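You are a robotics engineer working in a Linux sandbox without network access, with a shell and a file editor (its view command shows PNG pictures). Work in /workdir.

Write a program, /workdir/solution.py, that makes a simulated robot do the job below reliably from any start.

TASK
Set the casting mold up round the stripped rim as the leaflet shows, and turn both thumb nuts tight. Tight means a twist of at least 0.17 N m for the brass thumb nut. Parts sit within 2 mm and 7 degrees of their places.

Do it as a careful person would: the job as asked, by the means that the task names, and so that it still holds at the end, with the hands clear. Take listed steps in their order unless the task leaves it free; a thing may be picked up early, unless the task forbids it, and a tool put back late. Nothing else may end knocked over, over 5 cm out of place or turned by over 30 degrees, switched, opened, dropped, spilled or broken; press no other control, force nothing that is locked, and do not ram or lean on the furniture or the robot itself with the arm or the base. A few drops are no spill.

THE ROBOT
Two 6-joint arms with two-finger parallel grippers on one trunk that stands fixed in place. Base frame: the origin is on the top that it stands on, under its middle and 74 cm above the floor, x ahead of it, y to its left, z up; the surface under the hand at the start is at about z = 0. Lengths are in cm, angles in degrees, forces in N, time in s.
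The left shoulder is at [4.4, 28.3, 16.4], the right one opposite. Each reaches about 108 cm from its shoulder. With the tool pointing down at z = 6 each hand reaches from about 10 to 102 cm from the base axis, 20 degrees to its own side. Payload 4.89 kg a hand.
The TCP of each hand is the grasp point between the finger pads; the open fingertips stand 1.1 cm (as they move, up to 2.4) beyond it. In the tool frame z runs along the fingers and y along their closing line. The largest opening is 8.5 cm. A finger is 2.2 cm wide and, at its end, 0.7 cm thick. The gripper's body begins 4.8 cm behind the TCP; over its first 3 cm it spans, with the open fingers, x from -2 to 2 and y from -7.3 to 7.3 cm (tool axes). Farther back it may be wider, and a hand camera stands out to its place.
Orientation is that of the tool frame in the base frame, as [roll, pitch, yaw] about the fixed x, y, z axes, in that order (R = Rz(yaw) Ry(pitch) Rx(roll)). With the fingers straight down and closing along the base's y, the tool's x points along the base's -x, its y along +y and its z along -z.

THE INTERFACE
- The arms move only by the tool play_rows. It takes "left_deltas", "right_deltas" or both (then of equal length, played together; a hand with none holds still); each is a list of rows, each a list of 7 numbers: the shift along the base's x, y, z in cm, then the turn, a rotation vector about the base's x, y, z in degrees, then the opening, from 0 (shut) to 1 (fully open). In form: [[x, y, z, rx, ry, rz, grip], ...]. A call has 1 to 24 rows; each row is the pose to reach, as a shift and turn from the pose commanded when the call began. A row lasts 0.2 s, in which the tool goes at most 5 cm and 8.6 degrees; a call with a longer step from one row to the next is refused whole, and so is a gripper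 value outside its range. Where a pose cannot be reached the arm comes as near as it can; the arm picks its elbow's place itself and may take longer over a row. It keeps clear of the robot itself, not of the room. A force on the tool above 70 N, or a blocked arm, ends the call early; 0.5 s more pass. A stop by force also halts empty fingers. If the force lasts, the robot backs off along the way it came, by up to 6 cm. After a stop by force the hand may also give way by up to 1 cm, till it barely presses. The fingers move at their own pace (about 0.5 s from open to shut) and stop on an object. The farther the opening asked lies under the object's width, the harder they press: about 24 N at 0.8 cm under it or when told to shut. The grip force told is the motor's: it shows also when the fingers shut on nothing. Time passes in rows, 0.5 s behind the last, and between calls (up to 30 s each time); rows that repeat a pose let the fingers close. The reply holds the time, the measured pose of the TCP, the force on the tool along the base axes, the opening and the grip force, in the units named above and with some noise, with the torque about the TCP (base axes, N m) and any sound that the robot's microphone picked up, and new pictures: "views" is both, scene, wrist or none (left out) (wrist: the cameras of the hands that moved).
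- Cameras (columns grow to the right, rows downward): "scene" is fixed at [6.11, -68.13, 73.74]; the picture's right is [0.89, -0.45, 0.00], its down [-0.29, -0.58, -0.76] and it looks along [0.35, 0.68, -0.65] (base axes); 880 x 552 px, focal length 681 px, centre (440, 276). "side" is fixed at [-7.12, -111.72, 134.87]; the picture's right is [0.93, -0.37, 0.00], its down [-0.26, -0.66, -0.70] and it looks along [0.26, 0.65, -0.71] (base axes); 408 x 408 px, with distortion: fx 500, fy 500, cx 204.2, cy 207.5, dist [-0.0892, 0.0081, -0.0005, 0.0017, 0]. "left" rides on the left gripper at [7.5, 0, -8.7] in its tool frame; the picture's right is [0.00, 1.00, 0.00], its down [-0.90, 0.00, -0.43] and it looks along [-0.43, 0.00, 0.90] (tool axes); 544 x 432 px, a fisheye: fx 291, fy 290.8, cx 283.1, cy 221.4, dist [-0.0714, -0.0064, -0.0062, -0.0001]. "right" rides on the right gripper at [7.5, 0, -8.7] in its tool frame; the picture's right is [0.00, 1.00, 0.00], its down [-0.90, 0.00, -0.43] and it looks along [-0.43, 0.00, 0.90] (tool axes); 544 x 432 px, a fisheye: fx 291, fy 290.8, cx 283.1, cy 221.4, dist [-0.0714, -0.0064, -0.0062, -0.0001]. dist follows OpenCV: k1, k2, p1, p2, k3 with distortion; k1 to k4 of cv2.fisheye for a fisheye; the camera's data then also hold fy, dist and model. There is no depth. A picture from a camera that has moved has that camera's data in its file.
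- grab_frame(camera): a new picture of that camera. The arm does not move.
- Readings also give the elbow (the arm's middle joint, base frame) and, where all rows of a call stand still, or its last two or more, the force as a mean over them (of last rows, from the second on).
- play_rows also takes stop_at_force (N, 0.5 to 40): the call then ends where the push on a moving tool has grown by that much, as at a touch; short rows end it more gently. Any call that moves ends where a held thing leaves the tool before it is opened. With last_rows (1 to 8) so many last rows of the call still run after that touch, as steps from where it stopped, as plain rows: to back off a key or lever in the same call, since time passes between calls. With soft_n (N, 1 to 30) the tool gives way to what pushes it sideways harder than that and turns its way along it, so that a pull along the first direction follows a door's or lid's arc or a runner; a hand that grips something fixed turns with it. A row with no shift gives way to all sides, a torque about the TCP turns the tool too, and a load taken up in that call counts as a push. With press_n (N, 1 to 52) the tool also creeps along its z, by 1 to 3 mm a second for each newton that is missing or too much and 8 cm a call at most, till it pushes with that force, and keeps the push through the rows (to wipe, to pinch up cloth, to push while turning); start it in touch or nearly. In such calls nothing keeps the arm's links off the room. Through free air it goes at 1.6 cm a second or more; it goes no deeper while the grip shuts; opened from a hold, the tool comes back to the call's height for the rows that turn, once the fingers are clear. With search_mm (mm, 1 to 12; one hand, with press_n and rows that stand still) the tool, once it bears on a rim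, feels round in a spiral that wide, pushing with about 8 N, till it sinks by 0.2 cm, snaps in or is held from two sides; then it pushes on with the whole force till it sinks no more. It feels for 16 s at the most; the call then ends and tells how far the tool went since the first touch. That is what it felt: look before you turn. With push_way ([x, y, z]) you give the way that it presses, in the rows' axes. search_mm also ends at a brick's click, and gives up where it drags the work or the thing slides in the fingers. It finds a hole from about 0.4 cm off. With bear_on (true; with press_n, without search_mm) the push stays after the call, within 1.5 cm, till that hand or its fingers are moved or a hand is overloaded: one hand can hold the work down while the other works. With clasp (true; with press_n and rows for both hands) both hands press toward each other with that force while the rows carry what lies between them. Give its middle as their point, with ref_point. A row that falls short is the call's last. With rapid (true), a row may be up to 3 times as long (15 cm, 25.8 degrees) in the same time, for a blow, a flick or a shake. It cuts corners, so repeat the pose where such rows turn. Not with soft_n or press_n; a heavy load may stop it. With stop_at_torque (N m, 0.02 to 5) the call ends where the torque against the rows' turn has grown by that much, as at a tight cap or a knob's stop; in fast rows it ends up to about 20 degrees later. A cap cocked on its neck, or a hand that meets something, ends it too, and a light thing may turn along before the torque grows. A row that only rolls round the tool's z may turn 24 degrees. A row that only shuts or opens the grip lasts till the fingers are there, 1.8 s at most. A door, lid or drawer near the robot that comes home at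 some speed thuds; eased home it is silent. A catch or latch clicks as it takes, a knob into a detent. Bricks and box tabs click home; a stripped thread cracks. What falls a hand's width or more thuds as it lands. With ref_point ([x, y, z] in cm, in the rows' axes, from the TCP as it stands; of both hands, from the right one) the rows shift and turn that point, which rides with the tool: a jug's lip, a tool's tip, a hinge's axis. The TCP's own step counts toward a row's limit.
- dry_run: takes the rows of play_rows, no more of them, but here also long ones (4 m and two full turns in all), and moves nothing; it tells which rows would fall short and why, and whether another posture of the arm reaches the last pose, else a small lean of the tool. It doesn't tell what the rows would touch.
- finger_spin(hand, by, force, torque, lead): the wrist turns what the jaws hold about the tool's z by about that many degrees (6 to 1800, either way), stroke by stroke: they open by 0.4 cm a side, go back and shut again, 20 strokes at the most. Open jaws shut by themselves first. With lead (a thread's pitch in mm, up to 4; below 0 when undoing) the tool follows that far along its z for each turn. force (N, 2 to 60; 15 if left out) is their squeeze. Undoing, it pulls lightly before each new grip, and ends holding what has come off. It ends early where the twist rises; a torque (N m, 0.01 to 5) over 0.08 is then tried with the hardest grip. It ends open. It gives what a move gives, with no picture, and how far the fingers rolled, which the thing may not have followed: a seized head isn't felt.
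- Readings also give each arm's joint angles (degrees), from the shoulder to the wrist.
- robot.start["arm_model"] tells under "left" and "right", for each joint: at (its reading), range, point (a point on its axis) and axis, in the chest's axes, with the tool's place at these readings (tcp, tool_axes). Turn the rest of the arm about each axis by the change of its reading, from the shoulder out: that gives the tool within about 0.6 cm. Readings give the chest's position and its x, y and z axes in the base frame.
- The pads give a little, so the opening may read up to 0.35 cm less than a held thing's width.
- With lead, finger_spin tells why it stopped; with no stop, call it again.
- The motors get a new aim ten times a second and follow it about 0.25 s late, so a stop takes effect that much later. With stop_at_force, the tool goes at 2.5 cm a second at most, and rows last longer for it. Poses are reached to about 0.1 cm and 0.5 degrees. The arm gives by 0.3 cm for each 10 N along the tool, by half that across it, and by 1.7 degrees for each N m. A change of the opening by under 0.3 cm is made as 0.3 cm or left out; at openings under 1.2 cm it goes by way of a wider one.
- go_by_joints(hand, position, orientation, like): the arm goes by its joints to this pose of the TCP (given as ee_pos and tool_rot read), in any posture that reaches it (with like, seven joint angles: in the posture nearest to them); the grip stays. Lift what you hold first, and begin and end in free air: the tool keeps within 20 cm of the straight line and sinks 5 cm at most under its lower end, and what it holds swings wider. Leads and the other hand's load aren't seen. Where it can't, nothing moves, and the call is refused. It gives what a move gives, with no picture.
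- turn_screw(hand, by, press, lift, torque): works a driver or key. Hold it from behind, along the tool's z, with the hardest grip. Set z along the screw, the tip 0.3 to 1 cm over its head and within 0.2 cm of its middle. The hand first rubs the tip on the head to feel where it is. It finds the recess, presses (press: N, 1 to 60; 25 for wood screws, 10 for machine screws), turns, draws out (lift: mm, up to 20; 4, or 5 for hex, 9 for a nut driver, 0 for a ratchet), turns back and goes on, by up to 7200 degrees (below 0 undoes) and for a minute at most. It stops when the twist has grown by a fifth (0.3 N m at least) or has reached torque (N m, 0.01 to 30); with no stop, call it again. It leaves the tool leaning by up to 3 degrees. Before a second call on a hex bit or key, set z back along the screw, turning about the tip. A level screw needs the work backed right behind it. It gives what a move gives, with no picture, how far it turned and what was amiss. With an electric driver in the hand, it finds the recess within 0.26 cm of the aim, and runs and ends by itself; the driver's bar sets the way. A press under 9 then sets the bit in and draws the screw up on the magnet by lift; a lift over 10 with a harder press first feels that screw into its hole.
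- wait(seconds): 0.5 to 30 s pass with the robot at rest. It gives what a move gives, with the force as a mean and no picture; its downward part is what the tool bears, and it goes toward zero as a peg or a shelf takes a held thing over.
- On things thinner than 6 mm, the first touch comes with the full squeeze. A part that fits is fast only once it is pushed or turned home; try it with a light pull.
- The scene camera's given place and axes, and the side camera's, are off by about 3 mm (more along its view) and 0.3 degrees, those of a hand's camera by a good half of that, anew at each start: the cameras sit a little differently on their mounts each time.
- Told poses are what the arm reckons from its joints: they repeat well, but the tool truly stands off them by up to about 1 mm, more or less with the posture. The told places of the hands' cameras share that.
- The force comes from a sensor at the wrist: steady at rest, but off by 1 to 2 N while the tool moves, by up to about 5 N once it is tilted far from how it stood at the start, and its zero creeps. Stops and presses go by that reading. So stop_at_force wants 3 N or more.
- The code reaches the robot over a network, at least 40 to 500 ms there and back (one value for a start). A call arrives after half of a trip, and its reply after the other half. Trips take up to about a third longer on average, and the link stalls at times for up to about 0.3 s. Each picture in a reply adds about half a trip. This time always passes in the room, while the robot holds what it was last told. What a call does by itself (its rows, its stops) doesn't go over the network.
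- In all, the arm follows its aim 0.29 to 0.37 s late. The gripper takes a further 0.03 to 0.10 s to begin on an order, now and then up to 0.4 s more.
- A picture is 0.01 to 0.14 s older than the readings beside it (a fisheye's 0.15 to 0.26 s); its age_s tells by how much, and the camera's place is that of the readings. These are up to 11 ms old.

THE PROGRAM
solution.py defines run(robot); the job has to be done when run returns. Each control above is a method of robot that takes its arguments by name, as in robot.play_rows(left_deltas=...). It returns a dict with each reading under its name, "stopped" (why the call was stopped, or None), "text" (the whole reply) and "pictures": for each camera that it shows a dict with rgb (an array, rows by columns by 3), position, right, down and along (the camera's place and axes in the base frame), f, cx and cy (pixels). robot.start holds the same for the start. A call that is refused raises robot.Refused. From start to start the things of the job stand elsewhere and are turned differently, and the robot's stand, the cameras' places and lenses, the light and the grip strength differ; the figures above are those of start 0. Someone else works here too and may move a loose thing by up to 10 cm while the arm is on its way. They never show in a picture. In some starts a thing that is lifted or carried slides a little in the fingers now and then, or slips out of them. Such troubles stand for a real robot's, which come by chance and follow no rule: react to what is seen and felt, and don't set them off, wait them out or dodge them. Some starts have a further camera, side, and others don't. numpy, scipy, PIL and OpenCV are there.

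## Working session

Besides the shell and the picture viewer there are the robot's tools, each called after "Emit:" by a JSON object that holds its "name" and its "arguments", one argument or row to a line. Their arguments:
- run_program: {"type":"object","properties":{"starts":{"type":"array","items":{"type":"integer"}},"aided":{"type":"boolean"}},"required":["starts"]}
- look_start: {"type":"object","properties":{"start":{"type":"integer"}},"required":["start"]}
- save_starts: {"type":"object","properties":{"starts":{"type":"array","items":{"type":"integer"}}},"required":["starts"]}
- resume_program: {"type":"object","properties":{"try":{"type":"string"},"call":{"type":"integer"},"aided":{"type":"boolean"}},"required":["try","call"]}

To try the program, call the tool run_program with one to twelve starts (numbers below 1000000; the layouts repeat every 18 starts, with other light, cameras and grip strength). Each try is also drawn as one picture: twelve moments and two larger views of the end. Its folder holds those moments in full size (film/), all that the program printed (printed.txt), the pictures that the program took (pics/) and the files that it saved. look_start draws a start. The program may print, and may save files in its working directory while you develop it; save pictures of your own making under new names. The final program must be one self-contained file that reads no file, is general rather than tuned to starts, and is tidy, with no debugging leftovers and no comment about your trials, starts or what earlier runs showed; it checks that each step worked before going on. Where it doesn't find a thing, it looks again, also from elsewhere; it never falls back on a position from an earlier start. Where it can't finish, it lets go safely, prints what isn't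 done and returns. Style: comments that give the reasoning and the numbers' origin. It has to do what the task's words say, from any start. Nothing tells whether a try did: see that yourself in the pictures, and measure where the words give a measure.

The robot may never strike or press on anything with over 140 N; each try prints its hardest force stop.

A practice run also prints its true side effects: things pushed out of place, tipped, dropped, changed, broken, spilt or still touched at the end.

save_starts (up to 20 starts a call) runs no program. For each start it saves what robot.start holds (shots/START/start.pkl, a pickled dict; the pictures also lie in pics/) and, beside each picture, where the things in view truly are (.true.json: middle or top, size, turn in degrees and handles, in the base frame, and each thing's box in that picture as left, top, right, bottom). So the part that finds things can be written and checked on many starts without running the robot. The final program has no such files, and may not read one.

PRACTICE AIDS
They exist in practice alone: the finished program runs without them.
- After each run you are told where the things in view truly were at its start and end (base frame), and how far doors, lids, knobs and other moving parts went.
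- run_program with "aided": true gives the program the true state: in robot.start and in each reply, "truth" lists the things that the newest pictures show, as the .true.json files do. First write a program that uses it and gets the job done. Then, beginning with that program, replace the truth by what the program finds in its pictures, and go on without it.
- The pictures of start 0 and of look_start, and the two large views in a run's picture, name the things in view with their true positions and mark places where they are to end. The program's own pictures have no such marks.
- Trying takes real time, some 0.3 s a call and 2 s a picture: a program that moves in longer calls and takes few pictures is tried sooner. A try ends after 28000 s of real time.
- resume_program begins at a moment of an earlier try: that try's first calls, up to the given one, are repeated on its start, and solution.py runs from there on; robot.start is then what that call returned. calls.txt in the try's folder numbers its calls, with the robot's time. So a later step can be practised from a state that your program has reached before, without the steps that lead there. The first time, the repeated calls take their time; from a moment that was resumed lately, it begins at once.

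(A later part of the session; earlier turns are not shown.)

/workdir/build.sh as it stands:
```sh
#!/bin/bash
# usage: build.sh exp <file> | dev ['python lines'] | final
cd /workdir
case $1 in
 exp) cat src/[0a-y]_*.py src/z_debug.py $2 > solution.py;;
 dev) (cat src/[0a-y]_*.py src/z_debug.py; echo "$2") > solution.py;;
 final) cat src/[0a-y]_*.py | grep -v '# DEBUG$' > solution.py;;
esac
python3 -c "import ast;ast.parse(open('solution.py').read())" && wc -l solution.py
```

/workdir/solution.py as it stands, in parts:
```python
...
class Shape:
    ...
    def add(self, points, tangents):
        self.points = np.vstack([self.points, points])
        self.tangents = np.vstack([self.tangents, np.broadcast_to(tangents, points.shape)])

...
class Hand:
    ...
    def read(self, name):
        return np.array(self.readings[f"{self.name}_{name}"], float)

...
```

```bash
cd /workdir && cat src/e_hands.py src/f_bench.py
```

```text
# ---------------------------------------------------------------------------
# The hands
# ---------------------------------------------------------------------------

DOWN = np.diag([-1.0, 1.0, -1.0])             # fingers down, camera toward the robot
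CAMERA_AT, CAMERA_TILT = np.array([7.5, 0.0, -8.8]), 25.4
NEAREST = 26.0          # nearer to its own first joint, a hand that points down meets its arm
HIGH = 34.0             # the fingers then pass over the leaflet (27 high) and all else on the table


class Trouble(Exception):
    """A step didn't go as it should; it may be tried again."""


def pointing(yaw, lean=0.0):
    """Fingers down, turned by yaw; a lean above 0 swings the camera's side up."""
    return turn(yaw * Z) @ turn(lean * Y) @ DOWN


def yaw_and_lean(R):
    """Split an orientation into a turn about the vertical and the rotation vector of its lean."""
    lean = swing(-Z, R[:, 2])
    return heading(-(lean.T @ R)[:, 0]), turn_vector(lean)


class Hand:
    def __init__(self, robot, name, readings):
        self.robot, self.name, self.readings = robot, name, readings
        self.side = 1 if name == "left" else -1
        model = robot.start["arm_model"][name]
        self.pivot = np.array(model["point"][0][:2]) + robot.start["chest position"][:2]
        self.offset = abs((np.array(model["tcp"]) - model["point"][0]) @ model["axis"][1])
        self.mount = None           # the camera's error on its mount, once it is measured
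        self.aim = self.pose        # the commanded pose, which rows count from
        self.opening = self.width   # the commanded opening

    def read(self, name):
        return np.array(self.readings[f"{self.name}_{name}"], float)

    @property
    def pose(self):
        return Pose(self.read("ee_pos"), Rotation.from_euler("xyz", self.read("tool_rot"), degrees=True).as_matrix())

    @property
    def width(self):
        return float(self.read("width"))

    def call(self, control, **arguments):
        reply = getattr(self.robot, control)(**arguments)
        self.readings.update(reply)
        log_call(self, control, arguments, reply)  # DEBUG
        return reply

    def bearing(self, point):
        """The heading of the arm when its wrist is over that point."""
        reach = point[:2] - self.pivot
        return heading(reach) + self.side * np.degrees(np.arcsin(min(self.offset / np.linalg.norm(reach), 1)))

    def roll(self, pose):
        """About how far the wrist is rolled at that pose; it ends at 175 degrees either way."""
        return wrap(yaw_and_lean(pose.R)[0] - self.bearing(pose(-24 * Z)))

    def distance(self, point):
        return np.linalg.norm(point[:2] - self.pivot)

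    def reachable(self, pose):
        """That pose, pushed out of the ring round the arm's foot that the hand can't enter."""
        out = np.append(unit(pose.t[:2] - self.pivot), 0)
        return pose.shifted(out * max(NEAREST - self.distance(pose.t), 0))

    def way(self, start, goal, step):
        """Poses after start on the way to goal, rolling the way round that the wrist can."""
        yaws = [self.roll(p) + self.bearing(p(-24 * Z)) for p in (start, goal)]
        leans = [yaw_and_lean(p.R)[1] for p in (start, goal)]
        turning = abs(yaws[1] - yaws[0]) + np.linalg.norm(leans[1] - leans[0])
        length = np.linalg.norm(goal.t - start.t)
        count = int(max(length / step, turning / 8.0)) + 1
        poses = [Pose(start.t + s * (goal.t - start.t),
                      turn(leans[0] + s * (leans[1] - leans[0])) @ pointing(yaws[0] + s * (yaws[1] - yaws[0])))
                 for s in np.arange(1, count) / count]
        return [*(map(self.reachable, poses) if length > 10 else poses), goal]

    def rows(self, poses):
        grip = float(np.clip(self.opening / FULL_OPEN, 0, 1))
        return {f"{self.name}_deltas": [[*map(float, p.t - self.aim.t), *map(float, turn_vector(p.R @ self.aim.R.T)), grip]
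                                        for p in poses]}

    def reaches(self, *goals):
        if any(abs(self.roll(goal)) > 165 for goal in goals):
            return False
        poses = self.way(self.aim, goals[0], 20)
        rows = self.rows([*poses[:-1][::6], *goals])
        return "fall short" not in self.robot.dry_run(**rows)["text"]

    def play(self, poses, picture=False, **options):
        """Follow poses; 22 rows a call keep its turn under 180 degrees. Tells why it ended early, if it did."""
        for first in range(0, len(poses), 22):
            part = poses[first:first + 22]
            last = picture and first + 22 >= len(poses)
            reply = self.call("play_rows", **self.rows(part), **options, **({"views": "wrist"} if last else {}))
            trouble = reply["stopped"] or ("can't reach" if "out of reach" in reply["text"] else None)
            # A call that ends early leaves the hand commanded to where it is.
            self.aim = self.pose if trouble or "press_n" in options else part[-1]
            if trouble:
                return trouble

    def move(self, *goals, settle=0, picture=False):
        """Move through free air. The arm follows 0.3 s late, so it waits a row at each corner."""
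        poses = []
        for start, goal in zip((self.aim, *goals), goals):
            if np.abs(goal.t - start.t).max() > 0.01 or np.abs(goal.R - start.R).max() > 0.001:
                poses += poses[-1:] + self.way(start, goal, 4.2)
        trouble = self.play((poses or [self.aim]) + [goals[-1]] * settle, picture)
        if trouble:
            raise Trouble(f"the {self.name} hand: {trouble}")

    def look(self, *goals):
        """Move and take a picture; it is up to 0.26 s old, so the hand first stands for three rows."""
        self.move(*goals, settle=3, picture=True)
        view = View(self.readings["pictures"][self.name], self.mount or Pose(), gripper(self.pose, self.width, False))
        log_view(self, view)  # DEBUG
        return view

    def feel(self, *legs):
        """Move along legs of (goal, cm a row) till something is touched; True if it was."""
        poses = []
        for start, (goal, step) in zip((self.aim, *(goal for goal, _ in legs)), legs):
            poses += self.way(start, goal, step)
        return bool(self.play(poses + poses[-1:], stop_at_force=4))

    def search(self):
        """Feel round for the hole that the held part just missed, and push the part in."""
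        self.play([self.aim] * 3, press_n=8, search_mm=3)

    def set_opening(self, opening):
        self.opening = opening
        self.play([self.aim] * 2)

    def park(self, angle):
        """Swing the arm outward round its foot to that angle from straight ahead, high up."""
        now = self.side * heading(self.aim.t[:2] - self.pivot)
        if now < angle - 5:
            stops = [self.side * a for a in (0, 30, 55, 85, 112) if now + 10 < a <= angle] or [self.side * angle]
            self.move(self.aim.at_height(HIGH), *(self.on_arc(a) for a in stops))

    def unpark(self):
        now = self.side * heading(self.aim.t[:2] - self.pivot)
        self.move(self.aim, *(self.on_arc(self.side * a) for a in (85, 55, 30, 0) if a < now - 10))

    def on_arc(self, angle):
        return Pose((*(self.pivot + 37 * turn(angle * Z)[:2, 0]), HIGH), pointing(angle))


# ---------------------------------------------------------------------------
# What is known of the table, and how it is learned from pictures
# ---------------------------------------------------------------------------

class Kind(typing.NamedTuple):
    name: str
    width: float        # between the pads
    tip: float          # the fingertips' height over the part's underside
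    yaws: tuple         # how the hand may be turned against the part
    entry: float        # how high over its seat the part meets posts, pin or stud
    rest: float = 0.0   # how high over its seat it is let go


ANY = tuple(range(0, 360, 15))
KINDS = {
    PLATE: Kind("plate", 5.9, 0.25, (0, 180), POST_TOP - SLAB_TOP),
    # Across its whole width, so that a touch on the studs doesn't tip it.
    FRAME: Kind("frame", 8.2, 0.15, (0, 180), STUD_TOP - WALL_TOP),
    CONE: Kind("cone", 2.4, 1.6, ANY, PIN_HIGH),
    RIM: Kind("rim", 3.5, 0.4, ANY, PIN_HIGH),
    # A nut's collar slips over the stud, and its thread begins 0.6 above the frame.
    NUT: Kind("nut", 2.4, 0.4, ANY, STUD_TOP - WALL_TOP - FRAME_THICK, rest=0.6),
    DOME: Kind("dome", 1.4, 0.3, ANY, PIN_HIGH),
    # No finger fits between a short wall and the cone or stud, so it is held by its ends.
    # The fingers then meet the posts, and it slides the last 0.7 down its slots by itself.
    SHORT_WALL: Kind("short wall", 5.7, 3.3, (90, 270), POST_TOP - SLAB_TOP, rest=0.7),
    LONG_WALL: Kind("long wall", 0.5, 3.15, (0, 180), POST_TOP - SLAB_TOP),
}
ROUND, WALLS = (CONE, RIM, NUT, DOME), (SHORT_WALL, LONG_WALL)
LYING = {DOME: 90, CONE: 80}        # the tilt of a part that has fallen over

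# The leaflet's order, with each part's seat in the base's axes.
PLATE_TOP = SLAB_TOP + PLATE_THICK
STEPS = [(PLATE, level(0, 0, SLAB_TOP)),
         *((DOME, level(*pin, PLATE_TOP)) for pin in DOME_PINS),
         (RIM, level(*RIM_PIN, PLATE_TOP)),
         (CONE, level(*CONE_PIN, PLATE_TOP)),
         *((SHORT_WALL, level(x, 0, SLAB_TOP, 90)) for x in (-5.3, 5.3)),
         *((LONG_WALL, level(0, y, SLAB_TOP)) for y in (3.3, -3.3)),
         (FRAME, level(0, 0, WALL_TOP)),
         *((NUT, level(x, 0, WALL_TOP + FRAME_THICK)) for x in (-STUD_X, STUD_X))]

TABLE = 7, 57, -48, 44      # the part of the table that is searched: x from, to, y from, to
COARSE = 6, 4, 3, 2, 1.5, 1.5   # the reaches (px) of a fit that may begin 0.4 cm off
FOUND = 0.55                # a thing in its true place has a support of 0.7 to 0.95, a wrong place under 0.45


def levelled(pose):
    return Pose(pose.t, turn(heading(pose.R[:, 0]) * Z))


def resting(shape, R, xy, floor):
    """The pose of a part turned by R, with its middle over xy and its lowest point on the floor."""
    return Pose((*(xy[:2] - (R @ shape.middle)[:2]), floor - (shape.cloud @ R[2]).min()), R)


def lying(shape, yaw):
    return turn(yaw * Z) @ turn(LYING[shape] * Y)


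def apart(a, b):
    return np.linalg.norm(a[:2] - b[:2])


class Bench:
    def __init__(self):
        self.board = self.leaflet = self.base = self.stand = None
        self.loose = []         # parts that wait for their turn
        self.placed = []        # (shape, pose in the base's axes)
        self.ruled_out = []     # (shape, point) where a close look showed no such part

    def built(self):
        return [Body(shape, self.base.pose @ pose) for shape, pose in self.placed]

    def things(self, but=None):
        things = [self.board, self.leaflet, self.base, self.stand, *self.loose, *self.built()]
        return [thing for thing in things if thing and thing is not but]

    def floor(self, xy, but=None):
        """The height of what a part at xy would rest on."""
        tops = [0.0]
        for thing in self.things(but):
            for solid in thing.shape.solids if thing.shape not in (LEAFLET, *WALLS) else ():
                at = thing.pose.inv()(np.append(xy[:2], thing.pose(solid.middle)[2]))
                if solid.radius > 4 and solid.distance(at[None])[0] < 0:
                    tops.append(thing.pose(solid.points)[:, 2].max())
        return max(tops)

    def seat(self, shape, pose):
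        """A seat's place on the table. The pins go with the plate, which has a little play in the base."""
        if shape in (DOME, RIM, CONE):
            pose = self.placed[0][1] @ pose.shifted(-SLAB_TOP * Z)
        return self.base.pose @ pose

    def find_fixtures(self, views):
        low = TopView(views, TABLE, BOARD_THICK, 0.2)
        self.board = low.board()
        # It stands behind the work and faces the robot.
        leaflets = low.matches(LEAFLET, np.arange(-30, 31, 2))
        self.leaflet = Body(LEAFLET, leaflets[0][1]) if leaflets else None
        top = TopView(views, TABLE, BOARD_THICK + SLAB_TOP, 0.2)
        self.base = self.best_fit(views, BASE, top, self.built() if self.base else ())
        if not self.base:
            raise Trouble("the mold's base is not in sight")
        # The base is alike at both ends; the leaflet shows the cone's end to the right.
        if self.base.pose.R[1, 0] > 0:
            self.base.pose = self.base.pose @ level(0, 0, 0, 180)
        self.stand = self.best_fit(views, STAND, top, ())

    def best_fit(self, views, shape, top, others):
        for _, pose in top.matches(shape, np.arange(0, 180, 4))[:3]:
            body = Body(shape, pose.at_height(BOARD_THICK))
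            if fit(views, [body], [FLAT], others, 2 * ARM)[0][0] > FOUND:
                return body

    def find_parts(self, views):
        """Find, to about 0.4 cm, all parts that are still to be placed. Bigger ones go first,
        as a nut also looks like a dome."""
        top = {height: TopView(views, TABLE, height, 0.2) for height in (1.7, 3.0)}
        self.loose = [part for part in self.loose if part.shape in WALLS]
        for shape in (PLATE, FRAME, *ROUND):
            self.loose += [Body(shape, pose.at_height(self.floor(pose.t)))
                           for pose in self.unclaimed(top[3.0 if shape is CONE else 1.7], shape)[:self.missing(shape)]]
        self.loose = [part for part in self.loose if part.shape not in WALLS]
        for y in STAND_SLOTS if self.stand else ():
            walls = [Body(shape, self.stand.pose @ level(0, y, STAND_FLOOR)) for shape in WALLS]
            slack = np.array([0.3, 0.2, 0.1, 0.1, 0.1, 1])
            support, wall = max(((fit(views, [wall], [slack], [self.stand], reaches=(2, 1.5))[0][0], wall)
                                 for wall in walls), key=lambda pair: pair[0])
            log("slot", y, KINDS[wall.shape].name, round(support, 2))  # DEBUG
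            if support > FOUND and self.missing(wall.shape):
                self.loose.append(wall)

    def missing(self, shape):
        return sum(s is shape for s, _ in STEPS[len(self.placed):])

    def unclaimed(self, top, shape, but=None):
        """Likely places of a part, the best first, without those known to be something else."""
        found = []
        for merit, pose in top.matches(shape, [0] if shape in ROUND else np.arange(0, 180, 4)):
            taken = [(thing.middle, thing.shape.size[0] / 2 + 0.4) for thing in self.things(but)
                     if thing.shape is shape or COLOURS.get(thing.shape) is COLOURS[shape]]
            taken += [(point, 1.5) for ruled_out, point in self.ruled_out if ruled_out is shape]
            printed = self.leaflet and self.leaflet.distance(pose.t[None] + Z, 1) < 0
            if not printed and all(apart(point, pose.t) > radius for point, radius in taken):
                # The base and the stand have edges and colours of their own.
                found.append((merit * (0.6 if self.floor(pose.t, but) > 1 else 1), pose))
        return [pose for _, pose in sorted(found, key=lambda pair: -pair[0])]

    def guesses(self, part, views):
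        """Poses from which to fit a part, by pictures of the place where it was or of a hand's width round it."""
        shape = part.shape
        if shape in WALLS:
            yield [part.pose]
            return
        reach = 11 + shape.size[0] / 2
        x, y, _ = part.middle
        top = TopView(views, (x - reach, x + reach, y - reach, y + reach), part.points()[:, 2].max() - 0.4,
                      0.12 if shape in ROUND else 0.2)
        for pose in self.unclaimed(top, shape, part)[:3]:
            at = top.centre_of(shape, pose.t) if shape in LYING else pose.t
            floor = self.floor(at, part)
            yield [resting(shape, R, at, floor)
                   for R in (pose.R, *(lying(shape, yaw) for yaw in range(0, 360, 30) if shape in LYING))]

    def locate(self, part, views):
        """Measure a loose part's pose in close pictures; False if it isn't in them."""
        others = [thing for thing in self.things(part) if thing.shape is not LEAFLET and thing is not self.board]
        slack = np.array([0.6, 0.6, 0.4, 6, 6, 8])
        for poses in self.guesses(part, views):
            bodies = [Body(part.shape, pose) for pose in poses]
            supports = [fit(views, [body], [slack], others, ARM, reaches=COARSE)[0][0] for body in bodies]
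            best = bodies[np.argmax(supports)]
            log("  locate", views[0].number, KINDS[part.shape].name, show(best.pose), np.round(supports, 2).tolist())  # DEBUG
            if max(supports) < FOUND:
                continue
            # A tilt that lifts one end by under 0.25 is noise.
            if best.pose.tilt < 45 and np.sin(np.radians(best.pose.tilt)) * part.shape.size[:2].min() < 0.25:
                best.pose = levelled(best.pose)
                floor = self.floor(best.middle, part)
                if part.shape not in WALLS and abs(best.pose.t[2] - floor) < 0.3:
                    best.pose = best.pose.at_height(floor)
                fit(views, [best], [np.array([0.3, 0.3, 0.03, 0.05, 0.05, 3])], others, ARM, reaches=(2, 1.5, 1.5))
            if part.shape is PLATE:
                ends = [best.pose, best.pose @ level(0, 0, 0, 180)]
                pins = [fit(views, [Body(PINS, pose)], [FIXED], reaches=(1.5,))[0][0] for pose in ends]
                log("  pins", np.round(pins, 2))  # DEBUG
                best.pose = ends[np.argmax(pins)]
            part.pose = best.pose
            return True
        return False

    def measure(self, views, others, view_slack=FIXED, reaches=(3, 2, 1.5, 1.5)):
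        """Measure the base afresh, since it stands loose, and the plate in it while its pins are needed."""
        built = self.built()
        base = Body(BASE, levelled(self.base.pose))
        bodies, slacks = [base], [np.array([0.2, 0.2, 0.05, 0.12, 0.12, 1.0])]
        if 0 < len(built) < 5:
            bodies.append(built.pop(0))
            slacks.append(np.array([0.1, 0.1, 0.05, 0.12, 0.12, 0.7]))
        support, _ = fit(views, bodies, slacks, [*built, *others], view_slack, reaches=reaches)
        log("  measure", views[0].number, show(base.pose), np.round(support, 2))  # DEBUG
        if support[0] < 0.45:
            raise Trouble("the base is not where it was")
        self.base = base
        if len(bodies) > 1:
            self.placed[0] = PLATE, levelled(base.pose.inv() @ bodies[1].pose).at_height(SLAB_TOP)
```

```bash
cd /workdir && cat src/g_job.py src/z_debug.py
```

```text
# ---------------------------------------------------------------------------
# The job. One hand works at a time; the other is swung out of its way.
# ---------------------------------------------------------------------------

# From 29 cm up a camera covers about 30 by 60 cm, so these stops show each place three times or more.
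SURVEY = (40, 22), (28, 12), (38, 2), (28, -10), (40, -16), (36, -32), (28, -24)
TWIST = 0.25        # N m; half as much again as the 0.17 that is asked
PITCH = 1.0         # mm, of the M6 studs
TRIES = 5           # for each step


class Job:
    def __init__(self, robot):
        readings = dict(robot.start)
        self.hand, self.idle = Hand(robot, "left", readings), Hand(robot, "right", readings)
        self.bench = Bench()
        self.load = None        # the held part, with its pose in the tool's axes

    # --- Moving ------------------------------------------------------------

    def room(self, pose, limit, opening=None, but=None, stretch=1.0, loaded=False):
        """The clearance of the hand at that pose."""
        movers = [gripper(pose, self.hand.width if opening is None else opening)]
        if loaded and self.load:
            movers.append(Body(self.load.shape, pose @ self.load.pose))
        return clearance(movers, self.bench.things(but), limit, stretch)

    def route(self, goal):
        """Up, across and down, no higher than it takes to pass 1 cm clear of everything."""
        hand = self.hand
        opening = hand.width if self.load else max(hand.width, hand.opening)
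        for height in (*np.arange(max(hand.aim.t[2], goal.t[2]), HIGH, 1.5), HIGH):
            corners = hand.aim.at_height(height), goal.at_height(height)
            if all(self.room(pose, 1.0, opening, loaded=True) >= 1.0 for pose in (corners[0], *hand.way(*corners, 2.0))):
                break
        return *corners, goal

    def look_from(self, pose):
        pose = self.hand.reachable(pose)
        while self.room(pose, 1.5, loaded=True) < 1.5 and pose.t[2] < HIGH:
            pose = pose.shifted(Z)
        return self.hand.look(*self.route(pose))

    def look_at(self, body, yaw):
        """Two pictures, from about 20 degrees to either side, with the body clear of the fingers."""
        above = Pose(body.middle, pointing(yaw)).at_height(max(body.points()[:, 2].max() + 7, 11))
        poses = [above @ Pose((-3, y, 0)) for y in (-6.5, 6.5)]
        return [self.look_from(pose) for pose in sorted(poses, key=lambda pose: apart(pose.t, self.hand.aim.t))]

    def take_hand(self, point):
        """Change hands if the point is too near this arm's foot."""
        if self.hand.distance(point) < NEAREST + 0.5:
            self.change_hands()

    def change_hands(self):
        self.hand.park(112)
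        self.hand, self.idle = self.idle, self.hand
        self.hand.unpark()
        if not self.hand.mount:
            self.calibrate()

    # --- Getting to know the table -------------------------------------------

    def survey(self):
        hand = self.hand
        hand.opening = FULL_OPEN if not self.load else hand.opening
        hand.move(hand.aim.at_height(HIGH if not self.bench.base else max(hand.aim.t[2], 29)))
        views = [hand.look(hand.reachable(Pose((x, y, 29), pointing(0)))) for x, y in SURVEY]
        self.bench.find_fixtures(views)
        if not hand.mount:
            self.calibrate()
            for view in views:
                view.pose = view.told @ hand.mount
            self.bench.find_fixtures(views)
        self.bench.find_parts(views)
        log_bench(self.bench)  # DEBUG

    def calibrate(self):
        """The camera may sit 0.2 cm off its told place. Seen with the hand turned five ways,
        the base must stay where it is, and that tells the error."""
        hand, base, views = self.hand, self.bench.base, []
        hand.opening = FULL_OPEN
        for yaw, lean in ((50, 0), (-10, 0), (-90, 25), (-90, 0), (-130, -15)):
            R = pointing(hand.side * yaw, lean)
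            sight = turn(-(CAMERA_TILT - 5) * Y) @ Z
            views.append(self.look_from(Pose(base.pose(3 * Z) - R @ (CAMERA_AT + 22 * sight), R)))
        (support,), mount = fit(views, [base], [FLAT], self.bench.built(), ARM, MOUNT, (7, 5, *COARSE[1:]))
        log("mount", hand.name, show(mount), show(base.pose), round(support, 2))  # DEBUG
        if support < FOUND:
            raise Trouble(f"the {hand.name} camera could not be checked on the base")
        hand.mount = mount

    def inspect(self, part):
        """Look at a loose part from close by, and follow it if it has been moved."""
        for _ in range(3):
            self.take_hand(part.middle)
            self.hand.opening = FULL_OPEN
            was = part.middle
            yaw = yaw_and_lean(next(iter(self.grasps(part)), self.hand.aim).R)[0]
            if not self.bench.locate(part, self.look_at(part, yaw)):
                self.bench.loose.remove(part)
                self.bench.ruled_out.append((part.shape, was))
                raise Trouble("it is not where it was seen")
            if apart(part.middle, was) < 2:
                return
        raise Trouble("it doesn't stay in one place")

    # --- Picking up and putting down -------------------------------------------

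    def opening_for(self, shape):
        # The fingers overshoot on their way to an opening under 1.2.
        return float(np.clip(KINDS[shape].width + 1.0, 1.3, FULL_OPEN))

    def best_first(self, options, shape, but=None):
        """Of (pose, drawback) pairs, the poses with room for the fingers, open and shut; the roomiest first.
        Under the fingertips a quarter of the gap will do."""
        rated = []
        for pose, drawback in options:
            if abs(self.hand.roll(pose)) < 160:
                gap = min(self.room(pose, 0.5, opening, but, 4.0)
                          for opening in (KINDS[shape].width, self.opening_for(shape)))
                turning = abs(self.hand.roll(pose) - self.hand.roll(self.hand.aim))
                rated += [(drawback + turning / 4000 - gap, pose)] * int(gap > 0.1)
        return [pose for _, pose in sorted(rated, key=lambda pair: pair[0])]

    def grasps(self, part):
        """Poses in which to take a part from above."""
        kind = KINDS[part.shape]
        reach = fingertip(kind.width - 0.15)
        if part.pose.tilt > 45:
            # Across its axis, at its thick end.
            at = part.pose(Z * (0.6 if part.shape is DOME else 2.4))
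            at[2] = part.points()[:, 2].min() + reach
            options = [(Pose(at + tip * Z, pointing(heading(part.pose.R[:, 2]) + yaw)), tip / 2)
                       for yaw in (0, 180) for tip in (0.2, 0.75)[:1 + (part.shape is CONE)]]
        else:
            # A part on the table beside the board is taken higher up, where the fingers clear the board.
            options = [(part.pose @ Pose(Z * (kind.tip + higher + reach), pointing(yaw)), higher / 2)
                       for yaw in kind.yaws for higher in (0, 0.45)[:1 + (part.shape in ROUND)]]
        return self.best_first(options, part.shape, part)

    def pick(self, part, grasps):
        """Take the part by the first of these grasps that is in reach."""
        hand, kind = self.hand, KINDS[part.shape]
        rise = part.points()[:, 2].max() + 0.6
        approach = lambda grasp: grasp.shifted(Z * (rise - gripper(grasp, kind.width).points()[:, 2].min()))
        grasp = next((grasp for grasp in grasps[:6] if hand.reaches(approach(grasp), grasp)), None)
        if not grasp:
            self.change_hands()
            raise Trouble("the hand can't get at it")
        hand.opening = self.opening_for(part.shape)
        hand.move(*self.route(approach(grasp)), settle=1)
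        if hand.feel((grasp, 0.3)) and hand.pose.t[2] > grasp.t[2] + (0.45 if part.shape in ROUND else 0.15):
            hand.move(approach(grasp))
            raise Trouble("a finger met something on the way down")
        # 0.8 under the width gives the full grip, and on nothing the fingers don't swing down into the table.
        hand.set_opening(max(kind.width - 0.9, 0))
        log("  grip", hand.name, show(hand.pose), hand.width, hand.read("contact_force"))  # DEBUG
        if abs(hand.width - kind.width) > 0.25:
            hand.set_opening(self.opening_for(part.shape))
            raise Trouble("the fingers didn't close on it")
        # The pads square the part up and centre it between them.
        held = hand.pose.inv() @ part.pose
        if part.shape in ROUND:
            held = held @ level(0, 0, 0, heading(held.R[1]) - 90)
        across = held.R[:, np.abs(held.R[1]).argmax()]
        held = held.turned(swing(across, Y * np.sign(across[1])), held(part.shape.middle))
        self.load = Body(part.shape, held.shifted(-Y * held(part.shape.middle)[1]))
        self.bench.loose.remove(part)

    def holding(self):
        return self.load and abs(self.hand.width - KINDS[self.load.shape].width) < 0.3

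    def let_go(self):
        part = Body(self.load.shape, self.hand.pose @ self.load.pose)
        self.hand.set_opening(min(self.opening_for(part.shape), max(KINDS[part.shape].width + 0.6, 1.3)))
        self.load = None
        return part

    def free_spots(self):
        """Places on the board, those in the open and near the hand first."""
        bench, hand = self.bench, self.hand
        inside = bench.board.shape.solids[0]
        spots = [np.array([x, y, BOARD_THICK]) for x in np.arange(*TABLE[:2], 2.0) for y in np.arange(*TABLE[2:], 2.0)]
        spots = [p for p in spots if inside.distance(p[None] - 0.5 * Z, 100)[0] < -3.5 and 32 < hand.distance(p) < 70]
        taken = np.vstack([thing.points()[:, :2] for thing in bench.things(bench.board)])
        gaps = [np.linalg.norm(taken - p[:2], axis=1).min() * (bench.floor(p) < 1) for p in spots]
        order = np.argsort([0.03 * apart(p, hand.aim.t) - min(gap, 7) for p, gap in zip(spots, gaps)])
        return [spots[i] for i in order]

    def put_down(self, turns, then=lambda part: ()):
        """Put the held part on a free spot of the board, turned in one of these ways.
        Where it is to be taken again in a special pose, then(part) gives that pose."""
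        hand, shape = self.hand, self.load.shape
        for spot in self.free_spots()[:60]:
            for R in turns:
                part = Body(shape, resting(shape, R, spot, BOARD_THICK))
                goal = part.pose @ self.load.pose.inv()
                poses = [goal, *then(part)]
                # Where the fingers reach lower than the part, they touch first and it drops that little.
                if (clearance([part], self.bench.things(self.bench.board), 2.0) >= 0.55
                        and all(self.room(pose.shifted(1.5 * Z), 1.0, self.opening_for(shape)) >= 1.0 for pose in poses)
                        and all(hand.reaches(pose.shifted(3 * Z), pose) for pose in poses)):
                    hand.move(*self.route(goal.shifted(1.5 * Z)))
                    hand.feel((goal.shifted(0.7 * Z), 0.25), (goal.shifted(-0.3 * Z), 0.08))
                    part = self.let_go()
                    part.pose = resting(shape, R, part.middle, BOARD_THICK)
                    self.bench.loose.insert(0, part)
                    hand.move(hand.aim.shifted(Z * (shape.size[2] + 2)))
                    return part
        raise Trouble("there is no room to put it down")

    def leaning_grasp(self, part):
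        """The pose in which to take a lying part so that it can be stood up: the hand comes from its top end,
        halfway between level and upright, and leans as far the other way when the part stands.
        The pad's tip is set so that one corner clears the board now and the other then."""
        lean, tip = {DOME: (40, (0.26, 0, 0.5)), CONE: (35, (0, 0, 1.9))}[part.shape]
        axes = Pose(part.pose.t, turn(heading(part.pose.R[:, 2]) * Z) @ turn(part.pose.tilt * Y) @ turn(180 * Z))
        tool = pointing(0, -lean)
        return axes @ Pose(tip - tool[:, 2] * fingertip(KINDS[part.shape].width), tool)

    def stand_up(self, part):
        """A leaning wrist stays high only if it leans across the arm, and over the board only
        if that is inward. A part that doesn't lie that way is first laid so."""
        hand = self.hand
        inward = lambda point: hand.bearing(point) - hand.side * 90
        grasp = self.leaning_grasp(part)
        if (abs(wrap(heading(part.pose.R[:, 2]) - inward(part.middle))) < 35
                and self.room(grasp, 0.3, self.opening_for(part.shape), part, 4.0) > 0.2 and hand.reaches(grasp)):
            self.pick(part, [grasp])
            upright = swing(part.pose.R[:, 2], Z) @ (hand.pose @ self.load.pose).R
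            self.put_down([turn(yaw * Z) @ upright for yaw in (0, 30, -30)])
        else:
            self.pick(part, self.grasps(part))
            R = (hand.pose @ self.load.pose).R
            yaw = inward(self.bench.base.middle - 12 * X) - heading(R[:, 2])
            self.put_down([turn(yaw * Z) @ R], lambda part: [self.leaning_grasp(part)])

    def fetch(self, shape):
        """Find a part of this shape and take it up, upright."""
        if not any(part.shape is shape for part in self.bench.loose):
            self.survey()
        for _ in range(6):
            part = next((part for part in self.bench.loose if part.shape is shape), None)
            if not part:
                self.bench.ruled_out = []
                raise Trouble("it is nowhere in sight")
            self.inspect(part)
            if part.pose.tilt < 45:
                return self.pick(part, self.grasps(part))
            self.stand_up(part)
        raise Trouble("it could not be stood up")

    # --- Building ----------------------------------------------------------------

    def tool_at(self, seat, yaw):
        """The tool's pose with the held part in that seat, turned by yaw."""
        return self.bench.seat(self.load.shape, seat) @ level(0, 0, 0, yaw) @ self.load.pose.inv()

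    def line_up(self, seat, yaw):
        """Hold the part 1 cm over where it would first touch. One picture then shows both the base and how the
        part sits in the fingers, in which it may have slid down. Returns the tool's pose at the seat."""
        hand, shape = self.hand, self.load.shape
        for _ in range(3):
            hover = self.tool_at(seat, yaw).shifted(Z * (KINDS[shape].entry + 1.0))
            view = hand.look(*(self.route(hover) if apart(hover.t, hand.aim.t) > 1 else [hover]))
            if not self.holding():
                raise Trouble("it slipped out of the fingers")
            slack = np.abs(self.load.pose.R.T) @ (0.05, 0.04, 0.2), np.abs(self.load.pose.R.T) @ (0.2, 1.2, 0.3)
            parts = [Body(shape, hand.pose @ self.load.pose.shifted(slid * Z)) for slid in (0, 0.3, 0.6)]
            supports = [fit([view], [part], [np.concatenate(slack)], reaches=(3, 2, 1.5))[0][0] for part in parts]
            part = parts[np.argmax(np.array(supports) + (0.04, 0, 0))]
            before = self.load.pose  # DEBUG
            if max(supports) > 0.4:
                self.load.pose = hand.pose.inv() @ part.pose
            log("  in hand", view.number, show(self.load.pose @ before.inv()), (self.load.middle - before(shape.middle)).round(2), np.round(supports, 2))  # DEBUG
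            self.bench.measure([view], others=[Body(shape, hand.pose @ self.load.pose)], reaches=COARSE)
            goal = self.tool_at(seat, yaw)
            if apart(goal.t, hover.t) < 0.3:
                return goal
        raise Trouble("it could not be lined up")

    def insert(self, seat):
        """Lower the held part into its seat. Its play is about 0.05 cm, no more than the arm's scatter,
        so where it catches on the way in, the hand feels round for the hole."""
        hand, shape = self.hand, self.load.shape
        kind = KINDS[shape]
        yaws = ANY if shape in ROUND else (0,) if shape is PLATE else (0, 180)
        poses = {self.tool_at(seat, yaw).shifted(Z * (kind.rest + 0.15)): yaw for yaw in yaws}
        # With the camera over the middle, the fingers hide least of the base.
        options = [(pose, 0.005 * apart(pose(CAMERA_AT), self.bench.base.middle)) for pose in poses]
        ranked = self.best_first(options, shape) or sorted(poses, key=lambda pose: abs(hand.roll(pose)))
        yaw = poses[ranked[0]]
        for _ in range(3):
            goal = self.line_up(seat, yaw)
            at = lambda height: goal.shifted(height * Z)
            above = lambda: hand.pose.t[2] - goal.t[2] - kind.rest
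            legs = [(at(kind.entry + 0.3), 0.2), (at(kind.entry - 0.35), 0.1), (at(kind.rest + 0.4), 0.3),
                    (at(kind.rest - 0.3), 0.1)]
            hand.feel(*(legs if kind.entry - kind.rest > 1 else legs[::3]))
            log("  down", (goal.R.T @ (hand.pose.t - goal.t)).round(2), "above %.2f" % above(), show(hand.pose))  # DEBUG
            if above() > 0.2 and self.holding():
                hand.search()
                log("  search", (goal.R.T @ (hand.pose.t - goal.t)).round(2), "above %.2f" % above(), hand.readings["stopped"])  # DEBUG
            if above() < 0.4 and self.holding():
                return
            hand.move(hand.aim.at_height(goal.t[2] + kind.entry + 1.0))
        raise Trouble("it doesn't go into its place")

    def seen_in_seat(self, shape, seat, height=0.0):
        """Look whether a part sits in its seat, or that high above it. Returns the part as seen, and the verdict."""
        hand = self.hand
        yaw = yaw_and_lean(hand.aim.R)[0]
        for turned in (0, 70 if hand.roll(hand.aim) < 0 else -70):
            part = Body(shape, self.bench.seat(shape, seat).shifted(height * Z))
            views = self.look_at(part, yaw + turned)
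            self.bench.measure(views, others=[part], view_slack=ARM, reaches=COARSE)
            wanted = self.bench.seat(shape, seat).shifted(height * Z)
            parts = [Body(shape, wanted.shifted(higher * Z)) for higher in (0, 0.6)]
            others = [self.bench.base, *self.bench.built()]
            supports = [fit(views, [part], [np.array([0.1, 0.1, 0.2, 2, 2, 1])], others)[0][0] for part in parts]
            part = parts[np.argmax(supports)]
            off = wanted.inv()(part.middle) - shape.middle
            log("  seated", views[0].number, show(wanted.inv() @ part.pose), off.round(2), np.round(supports, 2))  # DEBUG
            if max(supports) > 0.45 and np.hypot(*off[:2]) < 0.2 and abs(off[2]) < 0.25 and part.pose.tilt < 5:
                return part, True
        return part, False

    def place(self, shape, seat):
        self.fetch(shape)
        self.insert(seat)
        part = self.let_go()
        self.hand.move(self.hand.aim.at_height(part.points()[:, 2].max() + 4))
        part, seated = self.seen_in_seat(shape, seat, KINDS[NUT].rest if shape is NUT else 0.0)
        if not seated:
            self.bench.loose.insert(0, part)
            raise Trouble("it doesn't sit in its place")
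        self.bench.placed.append((shape, levelled(self.bench.base.pose.inv() @ part.pose).at_height(seat.t[2])
                                  if shape is PLATE else seat))

    def tighten(self, seat):
        """Run a nut down its stud, six turns, and on until the wrist feels the twist."""
        hand, kind = self.hand, KINDS[NUT]
        shape, _ = self.bench.placed.pop()
        try:
            nut = Body(NUT, self.bench.seat(NUT, seat).shifted(kind.rest * Z))
            grasp = Pose(nut.pose.t + Z * (kind.tip + fingertip(kind.width)), pointing(hand.bearing(nut.middle)))
            hand.opening = self.opening_for(NUT)
            hand.move(*self.route(grasp.shifted(1.8 * Z)), settle=1)
            if hand.feel((grasp, 0.3)):
                raise Trouble("a finger met something on the way down")
            rolled, tight = 0, False
            while rolled < 8 * 360 and not tight:
                reply = hand.call("finger_spin", hand=hand.name, by=1080, lead=PITCH, torque=TWIST)
                hand.aim, hand.opening = hand.pose, hand.width
                rolled += max(abs(float(reply["fingers rolled"])), 200)
                tight = "torque asked for" in reply["text"]
                log("  spin", reply["fingers rolled"], reply["stopped"], show(hand.pose))  # DEBUG
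            hand.move(hand.aim.shifted(3 * Z))
            if not (self.seen_in_seat(NUT, seat)[1] and tight):
                raise Trouble("the nut is not tight on the frame")
        finally:
            self.bench.placed.append((shape, seat))

    # --- The whole -----------------------------------------------------------------

    def recover(self):
        """After trouble: put down what is still held, and get the hand up and free."""
        hand = self.hand
        if self.holding():
            R = (hand.pose @ self.load.pose).R
            R = swing(R[:, 2], Z) @ R if angle(R[:, 2], Z) < 45 else R
            self.put_down([turn(yaw * Z) @ R for yaw in (0, 90)])
        self.load = None
        hand.move(hand.aim.at_height(max(hand.aim.t[2], 15)))

    def attempt(self, what, action, *arguments):
        for _ in range(TRIES):
            try:
                log_step(self, what)  # DEBUG
                self.recover() if self.troubled else None
                self.troubled = False
                action(*arguments)
                return True
            except Trouble as trouble:
                print(f"{what}: {trouble}")
                self.troubled = True
        return False

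    def run(self):
        self.troubled = False
        self.idle.park(112)
        tasks = [("looking over the table", self.survey)]
        for shape, seat in STEPS:
            tasks.append((f"placing the {KINDS[shape].name}", self.place, shape, seat))
            if shape is NUT:
                tasks.append(("tightening the nut", self.tighten, seat))
        tasks = log_tasks(self, tasks)  # DEBUG
        while tasks and self.attempt(*tasks[0]):
            tasks.pop(0)
        self.recover()
        print("Not done: " + ", ".join(task[0] for task in tasks) if tasks else "The mold is set up and both nuts are tight.")


def run(robot):
    Job(robot).run()


import os, pickle, time  # DEBUG
LOG = {"n": 0, "calls": 0, "t0": time.process_time()}  # DEBUG
CONFIG = {}  # DEBUG
def log(*a): print(*a, flush=True)  # DEBUG
def log_call(hand, control, arguments, reply):  # DEBUG
    LOG["calls"] += 1; LOG["clock"] = reply["clock"]  # DEBUG
    odd = [l for l in reply["text"].split("\n") if not l.startswith(("left_", "right_", "left j", "right j", "chest", "truth", "clock", "fingers rolled", "strokes", "picture", "view")) and "the push" not in l and "touch" not in l]  # DEBUG
    with open("trace.txt", "a") as f: print(LOG["calls"], reply["clock"], hand.name, control, {k: (len(v) if "deltas" in k else v) for k, v in arguments.items()}, show(hand.pose), hand.width, hand.read("contact_force"), [l[:300] for l in reply["text"].split("\n") if not l.startswith(("left_", "right_", "left j", "right j", "chest", "truth", "clock"))], file=f)  # DEBUG
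def log_view(hand, view):  # DEBUG
    LOG["n"] += 1; view.number = LOG["n"]; m = hand.mount or Pose()  # DEBUG
    pickle.dump(dict(rgb=view.image.astype(np.uint8), told=(view.told.t, view.told.R), mount=(m.t, m.R), hand=hand.name, grippers=[(hand.width, hand.pose.t, hand.pose.R)], truth=hand.readings.get("truth"), focal=view.focal, centre=view.centre, bend=view.bend, clock=LOG["clock"]), open("v%03d.pkl" % LOG["n"], "wb"))  # DEBUG
def show(p):  # DEBUG
    return "(%.2f %.2f %.2f | %.1f %.1f %.1f)" % (*p.t, *Rotation.from_matrix(p.R).as_euler("xyz", degrees=True))  # DEBUG
SHAPES = {k: v for k, v in dict(globals()).items() if isinstance(v, Shape)}  # DEBUG
def shape_name(s): return next((k for k, v in SHAPES.items() if v is s), None)  # DEBUG
def log_bench(b):  # DEBUG
    log("bench base", show(b.base.pose), "stand", b.stand and show(b.stand.pose), "leaflet", b.leaflet and show(b.leaflet.pose), "board x %.1f" % b.board.points()[:, 0].min())  # DEBUG
    log("  ", "; ".join("%s %.1f %.1f" % (shape_name(p.shape), *p.pose.t[:2]) for p in b.loose))  # DEBUG
def dump_state(job):  # DEBUG
    b = job.bench; P = lambda p: p and (p.t, p.R); B = lambda x: x and (shape_name(x.shape), P(x.pose))  # DEBUG
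    return dict(hand=job.hand.name, hands={h.name: (P(h.mount), P(h.aim), h.opening) for h in (job.hand, job.idle)}, board=b.board and b.board.shape.solids[0].points[:8], leaflet=B(b.leaflet), base=B(b.base), stand=B(b.stand), loose=[B(x) for x in b.loose], placed=[(shape_name(s), P(p)) for s, p in b.placed], load=B(job.load), view=LOG["n"], task=LOG.get("task", 0))  # DEBUG
def load_bench(b, d):  # DEBUG
    B = lambda x: x and Body(SHAPES[x[0]], Pose(*x[1]))  # DEBUG
    s = Shape((0, 0, BOARD_THICK)); s.solids.append(Solid(d["board"], 0.5)); b.board = Body(s, Pose())  # DEBUG
    b.leaflet, b.base, b.stand, b.loose = B(d["leaflet"]), B(d["base"]), B(d["stand"]), [B(x) for x in d["loose"]]  # DEBUG
    b.placed = [(SHAPES[s], Pose(*p)) for s, p in d["placed"]]  # DEBUG
def load_state(job, d):  # DEBUG
    if job.hand.name != d["hand"]: job.hand, job.idle = job.idle, job.hand  # DEBUG
    for h in (job.hand, job.idle):  # DEBUG
        m, a, h.opening = d["hands"][h.name]; h.mount, h.aim = m and Pose(*m), Pose(*a)  # DEBUG
    load_bench(job.bench, d); job.load = d["load"] and Body(SHAPES[d["load"][0]], Pose(*d["load"][1]))  # DEBUG
def log_step(job, what):  # DEBUG
    LOG["task"] = LOG["all"] - len(LOG["tasks"]) - LOG["cut"]  # DEBUG
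    log("==", what, "task", LOG["task"], "clock", LOG.get("clock"), "view", LOG["n"], "cpu %.0f" % (time.process_time() - LOG["t0"]))  # DEBUG
    pickle.dump(dump_state(job), open("state_%s.pkl" % LOG.get("clock"), "wb"))  # DEBUG
def log_tasks(job, tasks):  # DEBUG
    LOG["all"] = len(tasks); first = 0  # DEBUG
    if CONFIG.get("state"):  # DEBUG
        d = pickle.load(open(CONFIG["state"], "rb")); load_state(job, d); first = d["task"]  # DEBUG
    last = CONFIG.get("last", len(tasks)); LOG["cut"] = len(tasks) - last  # DEBUG
    LOG["tasks"] = tasks[first:last]  # DEBUG
    return LOG["tasks"]  # DEBUG
```

```bash
cd /workdir && cat > dev/undefined.py <<'EOF'
import ast, sys, builtins, symtable
src = open(sys.argv[1] if len(sys.argv) > 1 else "solution.py").read()
top = symtable.symtable(src, "s", "exec")
defined = {s.get_name() for s in top.get_symbols() if s.is_assigned() or s.is_imported() or s.is_namespace()} | set(dir(builtins))
used = set()
def walk(t):
    for s in t.get_symbols():
        if s.is_global() and s.is_referenced():
            used.add(s.get_name())
            if s.get_name() not in defined: print("undefined", s.get_name(), "in", t.get_name(), t.get_lineno())
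        if t.get_type() == "function" and s.is_local() and s.is_assigned() and not s.is_referenced() and s.get_name() != "_" and not any(s.get_name() in [x.get_name() for x in c.get_symbols()] for c in t.get_children()):
            print("unused local", s.get_name(), "in", t.get_name(), t.get_lineno())
    for c in t.get_children(): walk(c)
walk(top)
print("unused globals:", sorted(n for n in defined - set(dir(builtins)) - used if not any(isinstance(x, ast.Name) and x.id == n and isinstance(x.ctx, ast.Load) for x in ast.walk(ast.parse(src)))))
tree = ast.parse(src)
attrs = {x.attr for x in ast.walk(tree) if isinstance(x, ast.Attribute)}
print("unused methods:", [f.name for c in ast.walk(tree) if isinstance(c, ast.ClassDef) for f in c.body if isinstance(f, ast.FunctionDef) and f.name not in attrs and not f.name.startswith("__")])
print("long lines:", [i + 1 for i, l in enumerate(src.split("\n")) if len(l) > 120 and not l.endswith("# DEBUG")])
EOF
./build.sh dev 'CONFIG["last"]=3' && python3 dev/undefined.py; cat dev/lab.py; grep -h "fingers rolled" -r runs/011_start0/*.txt | head -5
```

```text
1442 solution.py
unused local good in fit 488
unused local power in __init__ 568
unused local colour in matches 603
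unused local grip in rows 712
unused local floor in guesses 932
unused local slack in locate 948
unused local above in look_at 1035
unused local hand in free_spots 1171
unused local inside in free_spots 1171
unused local taken in free_spots 1171
unused local upright in stand_up 1213
unused local slack in line_up 1251
unused local others in seen_in_seat 1301
unused local odd in log_call 1404
unused globals: ['os', 'run']
unused methods: []
long lines: [506, 530, 609, 714, 1025, 1393]
import sys, pickle, glob, types, os
sys.path.insert(0,'/workdir/dev')
from PIL import Image
_src=''.join(open(f).read() for f in sorted(glob.glob('/workdir/src/[a-y]_*.py')))+open('/workdir/src/z_debug.py').read()
open('/tmp/sol_lab.py','w').write(_src); sys.path.insert(0,'/tmp')
from sol_lab import *
import sol_lab as S
def lv(run,n):
    d=pickle.load(open('/workdir/runs/%s/v%03d.pkl'%(run,n),'rb'))
    t,R=d['told']
    pic=dict(rgb=d['rgb'],position=t,right=R[:,0],down=R[:,1],along=R[:,2],f=d['focal'][0],fy=d['focal'][1],cx=d['centre'][0],cy=d['centre'][1],dist=d['bend'][:4][::-1])
    v=View(pic,Pose(*d['mount']),[gripper(Pose(t,R),o,False) for o,t,R in d['grippers']][0]); v.truth=d['truth']; v.hand=d['hand']; v.number=n; v.raw=d
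    return v
def grid(ims, cols, f='/tmp/m.png'):
    h=max(i.shape[0] for i in ims); w=max(i.shape[1] for i in ims)
    rows=(len(ims)+cols-1)//cols
    o=np.zeros((rows*h,cols*w,3),np.uint8)
    for k,i in enumerate(ims):
        if i.ndim==2: i=np.dstack([i]*3)
        o[k//cols*h:k//cols*h+i.shape[0],k%cols*w:k%cols*w+i.shape[1]]=i
    Image.fromarray(o).save(f)
def shot(v,P,half,out=360,bodies=(),others=(),gamma=0.7):
    q=v.project(np.array(P,float)); k=2*half/out
    M=np.array([[k,0,q[0]-half],[0,k,q[1]-half]])
    im=cv2.warpAffine(v.image,M,(out,out),flags=cv2.INTER_CUBIC|cv2.WARP_INVERSE_MAP)
    im=np.ascontiguousarray((255*(np.clip(im,0,255)/255)**gamma).astype(np.uint8))
    for b in bodies:
        p,px,n=v.edges(b,[o for o in (*bodies,*others) if o is not b])
        if len(p)<1: continue
        off,st=v.nearest_edge(px,n,1.5)
        for a,o,s in zip(px,off,st):
            cv2.circle(im,tuple(((a-q+half)/k).round().astype(int).tolist()),1,(0,255,0) if abs(o)<0.8 and s>2.5 else (255,0,255),-1)
    cv2.putText(im,str(getattr(v,'number','')),(3,14),0,0.5,(255,255,255),1)
    return im

NAMES = {'green pattern plate': 'PLATE', 'stripped master rim': 'RIM', 'red pouring cone': 'CONE', 'yellow register dome': 'DOME', 'long mold wall': 'LONG_WALL',
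        'short mold wall': 'SHORT_WALL', 'black clamp frame': 'FRAME', 'brass thumb nut': 'NUT', 'mold base': 'BASE', 'slotted wall stand': 'STAND'}
def survey(start, run='006'):
    vs=[]; truth=[]
    for k in range(3):
        for h in ('left','right'):
            d=pickle.load(open('/workdir/runs/%s_start%d/s%d_%s.pkl'%(run,start,k,h),'rb'))
            r=d['reading'] if 'reading' in d else d
            g=[gripper(Pose(r[n+'_ee_pos'],Rotation.from_euler('xyz',r[n+'_tool_rot'],degrees=True).as_matrix()),r[n+'_width'],False) for n in (h,)][0]
            vs.append(View(d,Pose(),g)); vs[-1].hand=h
            for t in d['truth']:
                if not any(t['name']==u['name'] and np.linalg.norm(np.array(t['centre'])-u['centre'])<0.5 for u in truth): truth.append(t)
    return vs,truth
0 ['clock: 677.5', 'fingers rolled: 360.0', 'strokes: 3'] (0.062 0.037 0.546 | -0.35 0.57 -89.90) 3.75 [-0.18 -0.13  0.02] [-0.7  1.4 -0.7] 116.2
1 ['clock: 739.5', 'fingers rolled: 930.0', 'strokes: 6'] (0.084 -0.086 0.186 | -0.09 0.99 -119.70) 3.75 [-0.13 -0.15  0.02] [-0.9  1.  -0.2] 146.5
2 ['clock: 810.5', 'fingers rolled: 843.0', 'strokes: 7', 'stopped: the twist at the wrist rose to the torque asked for'] (0.128 -0.173 -0.114 | 0.68 -0.07 -56.30) 3.75 [-0.09 -0.06  0.  ] [-0.2  0.7 -1.3] 83.2
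```

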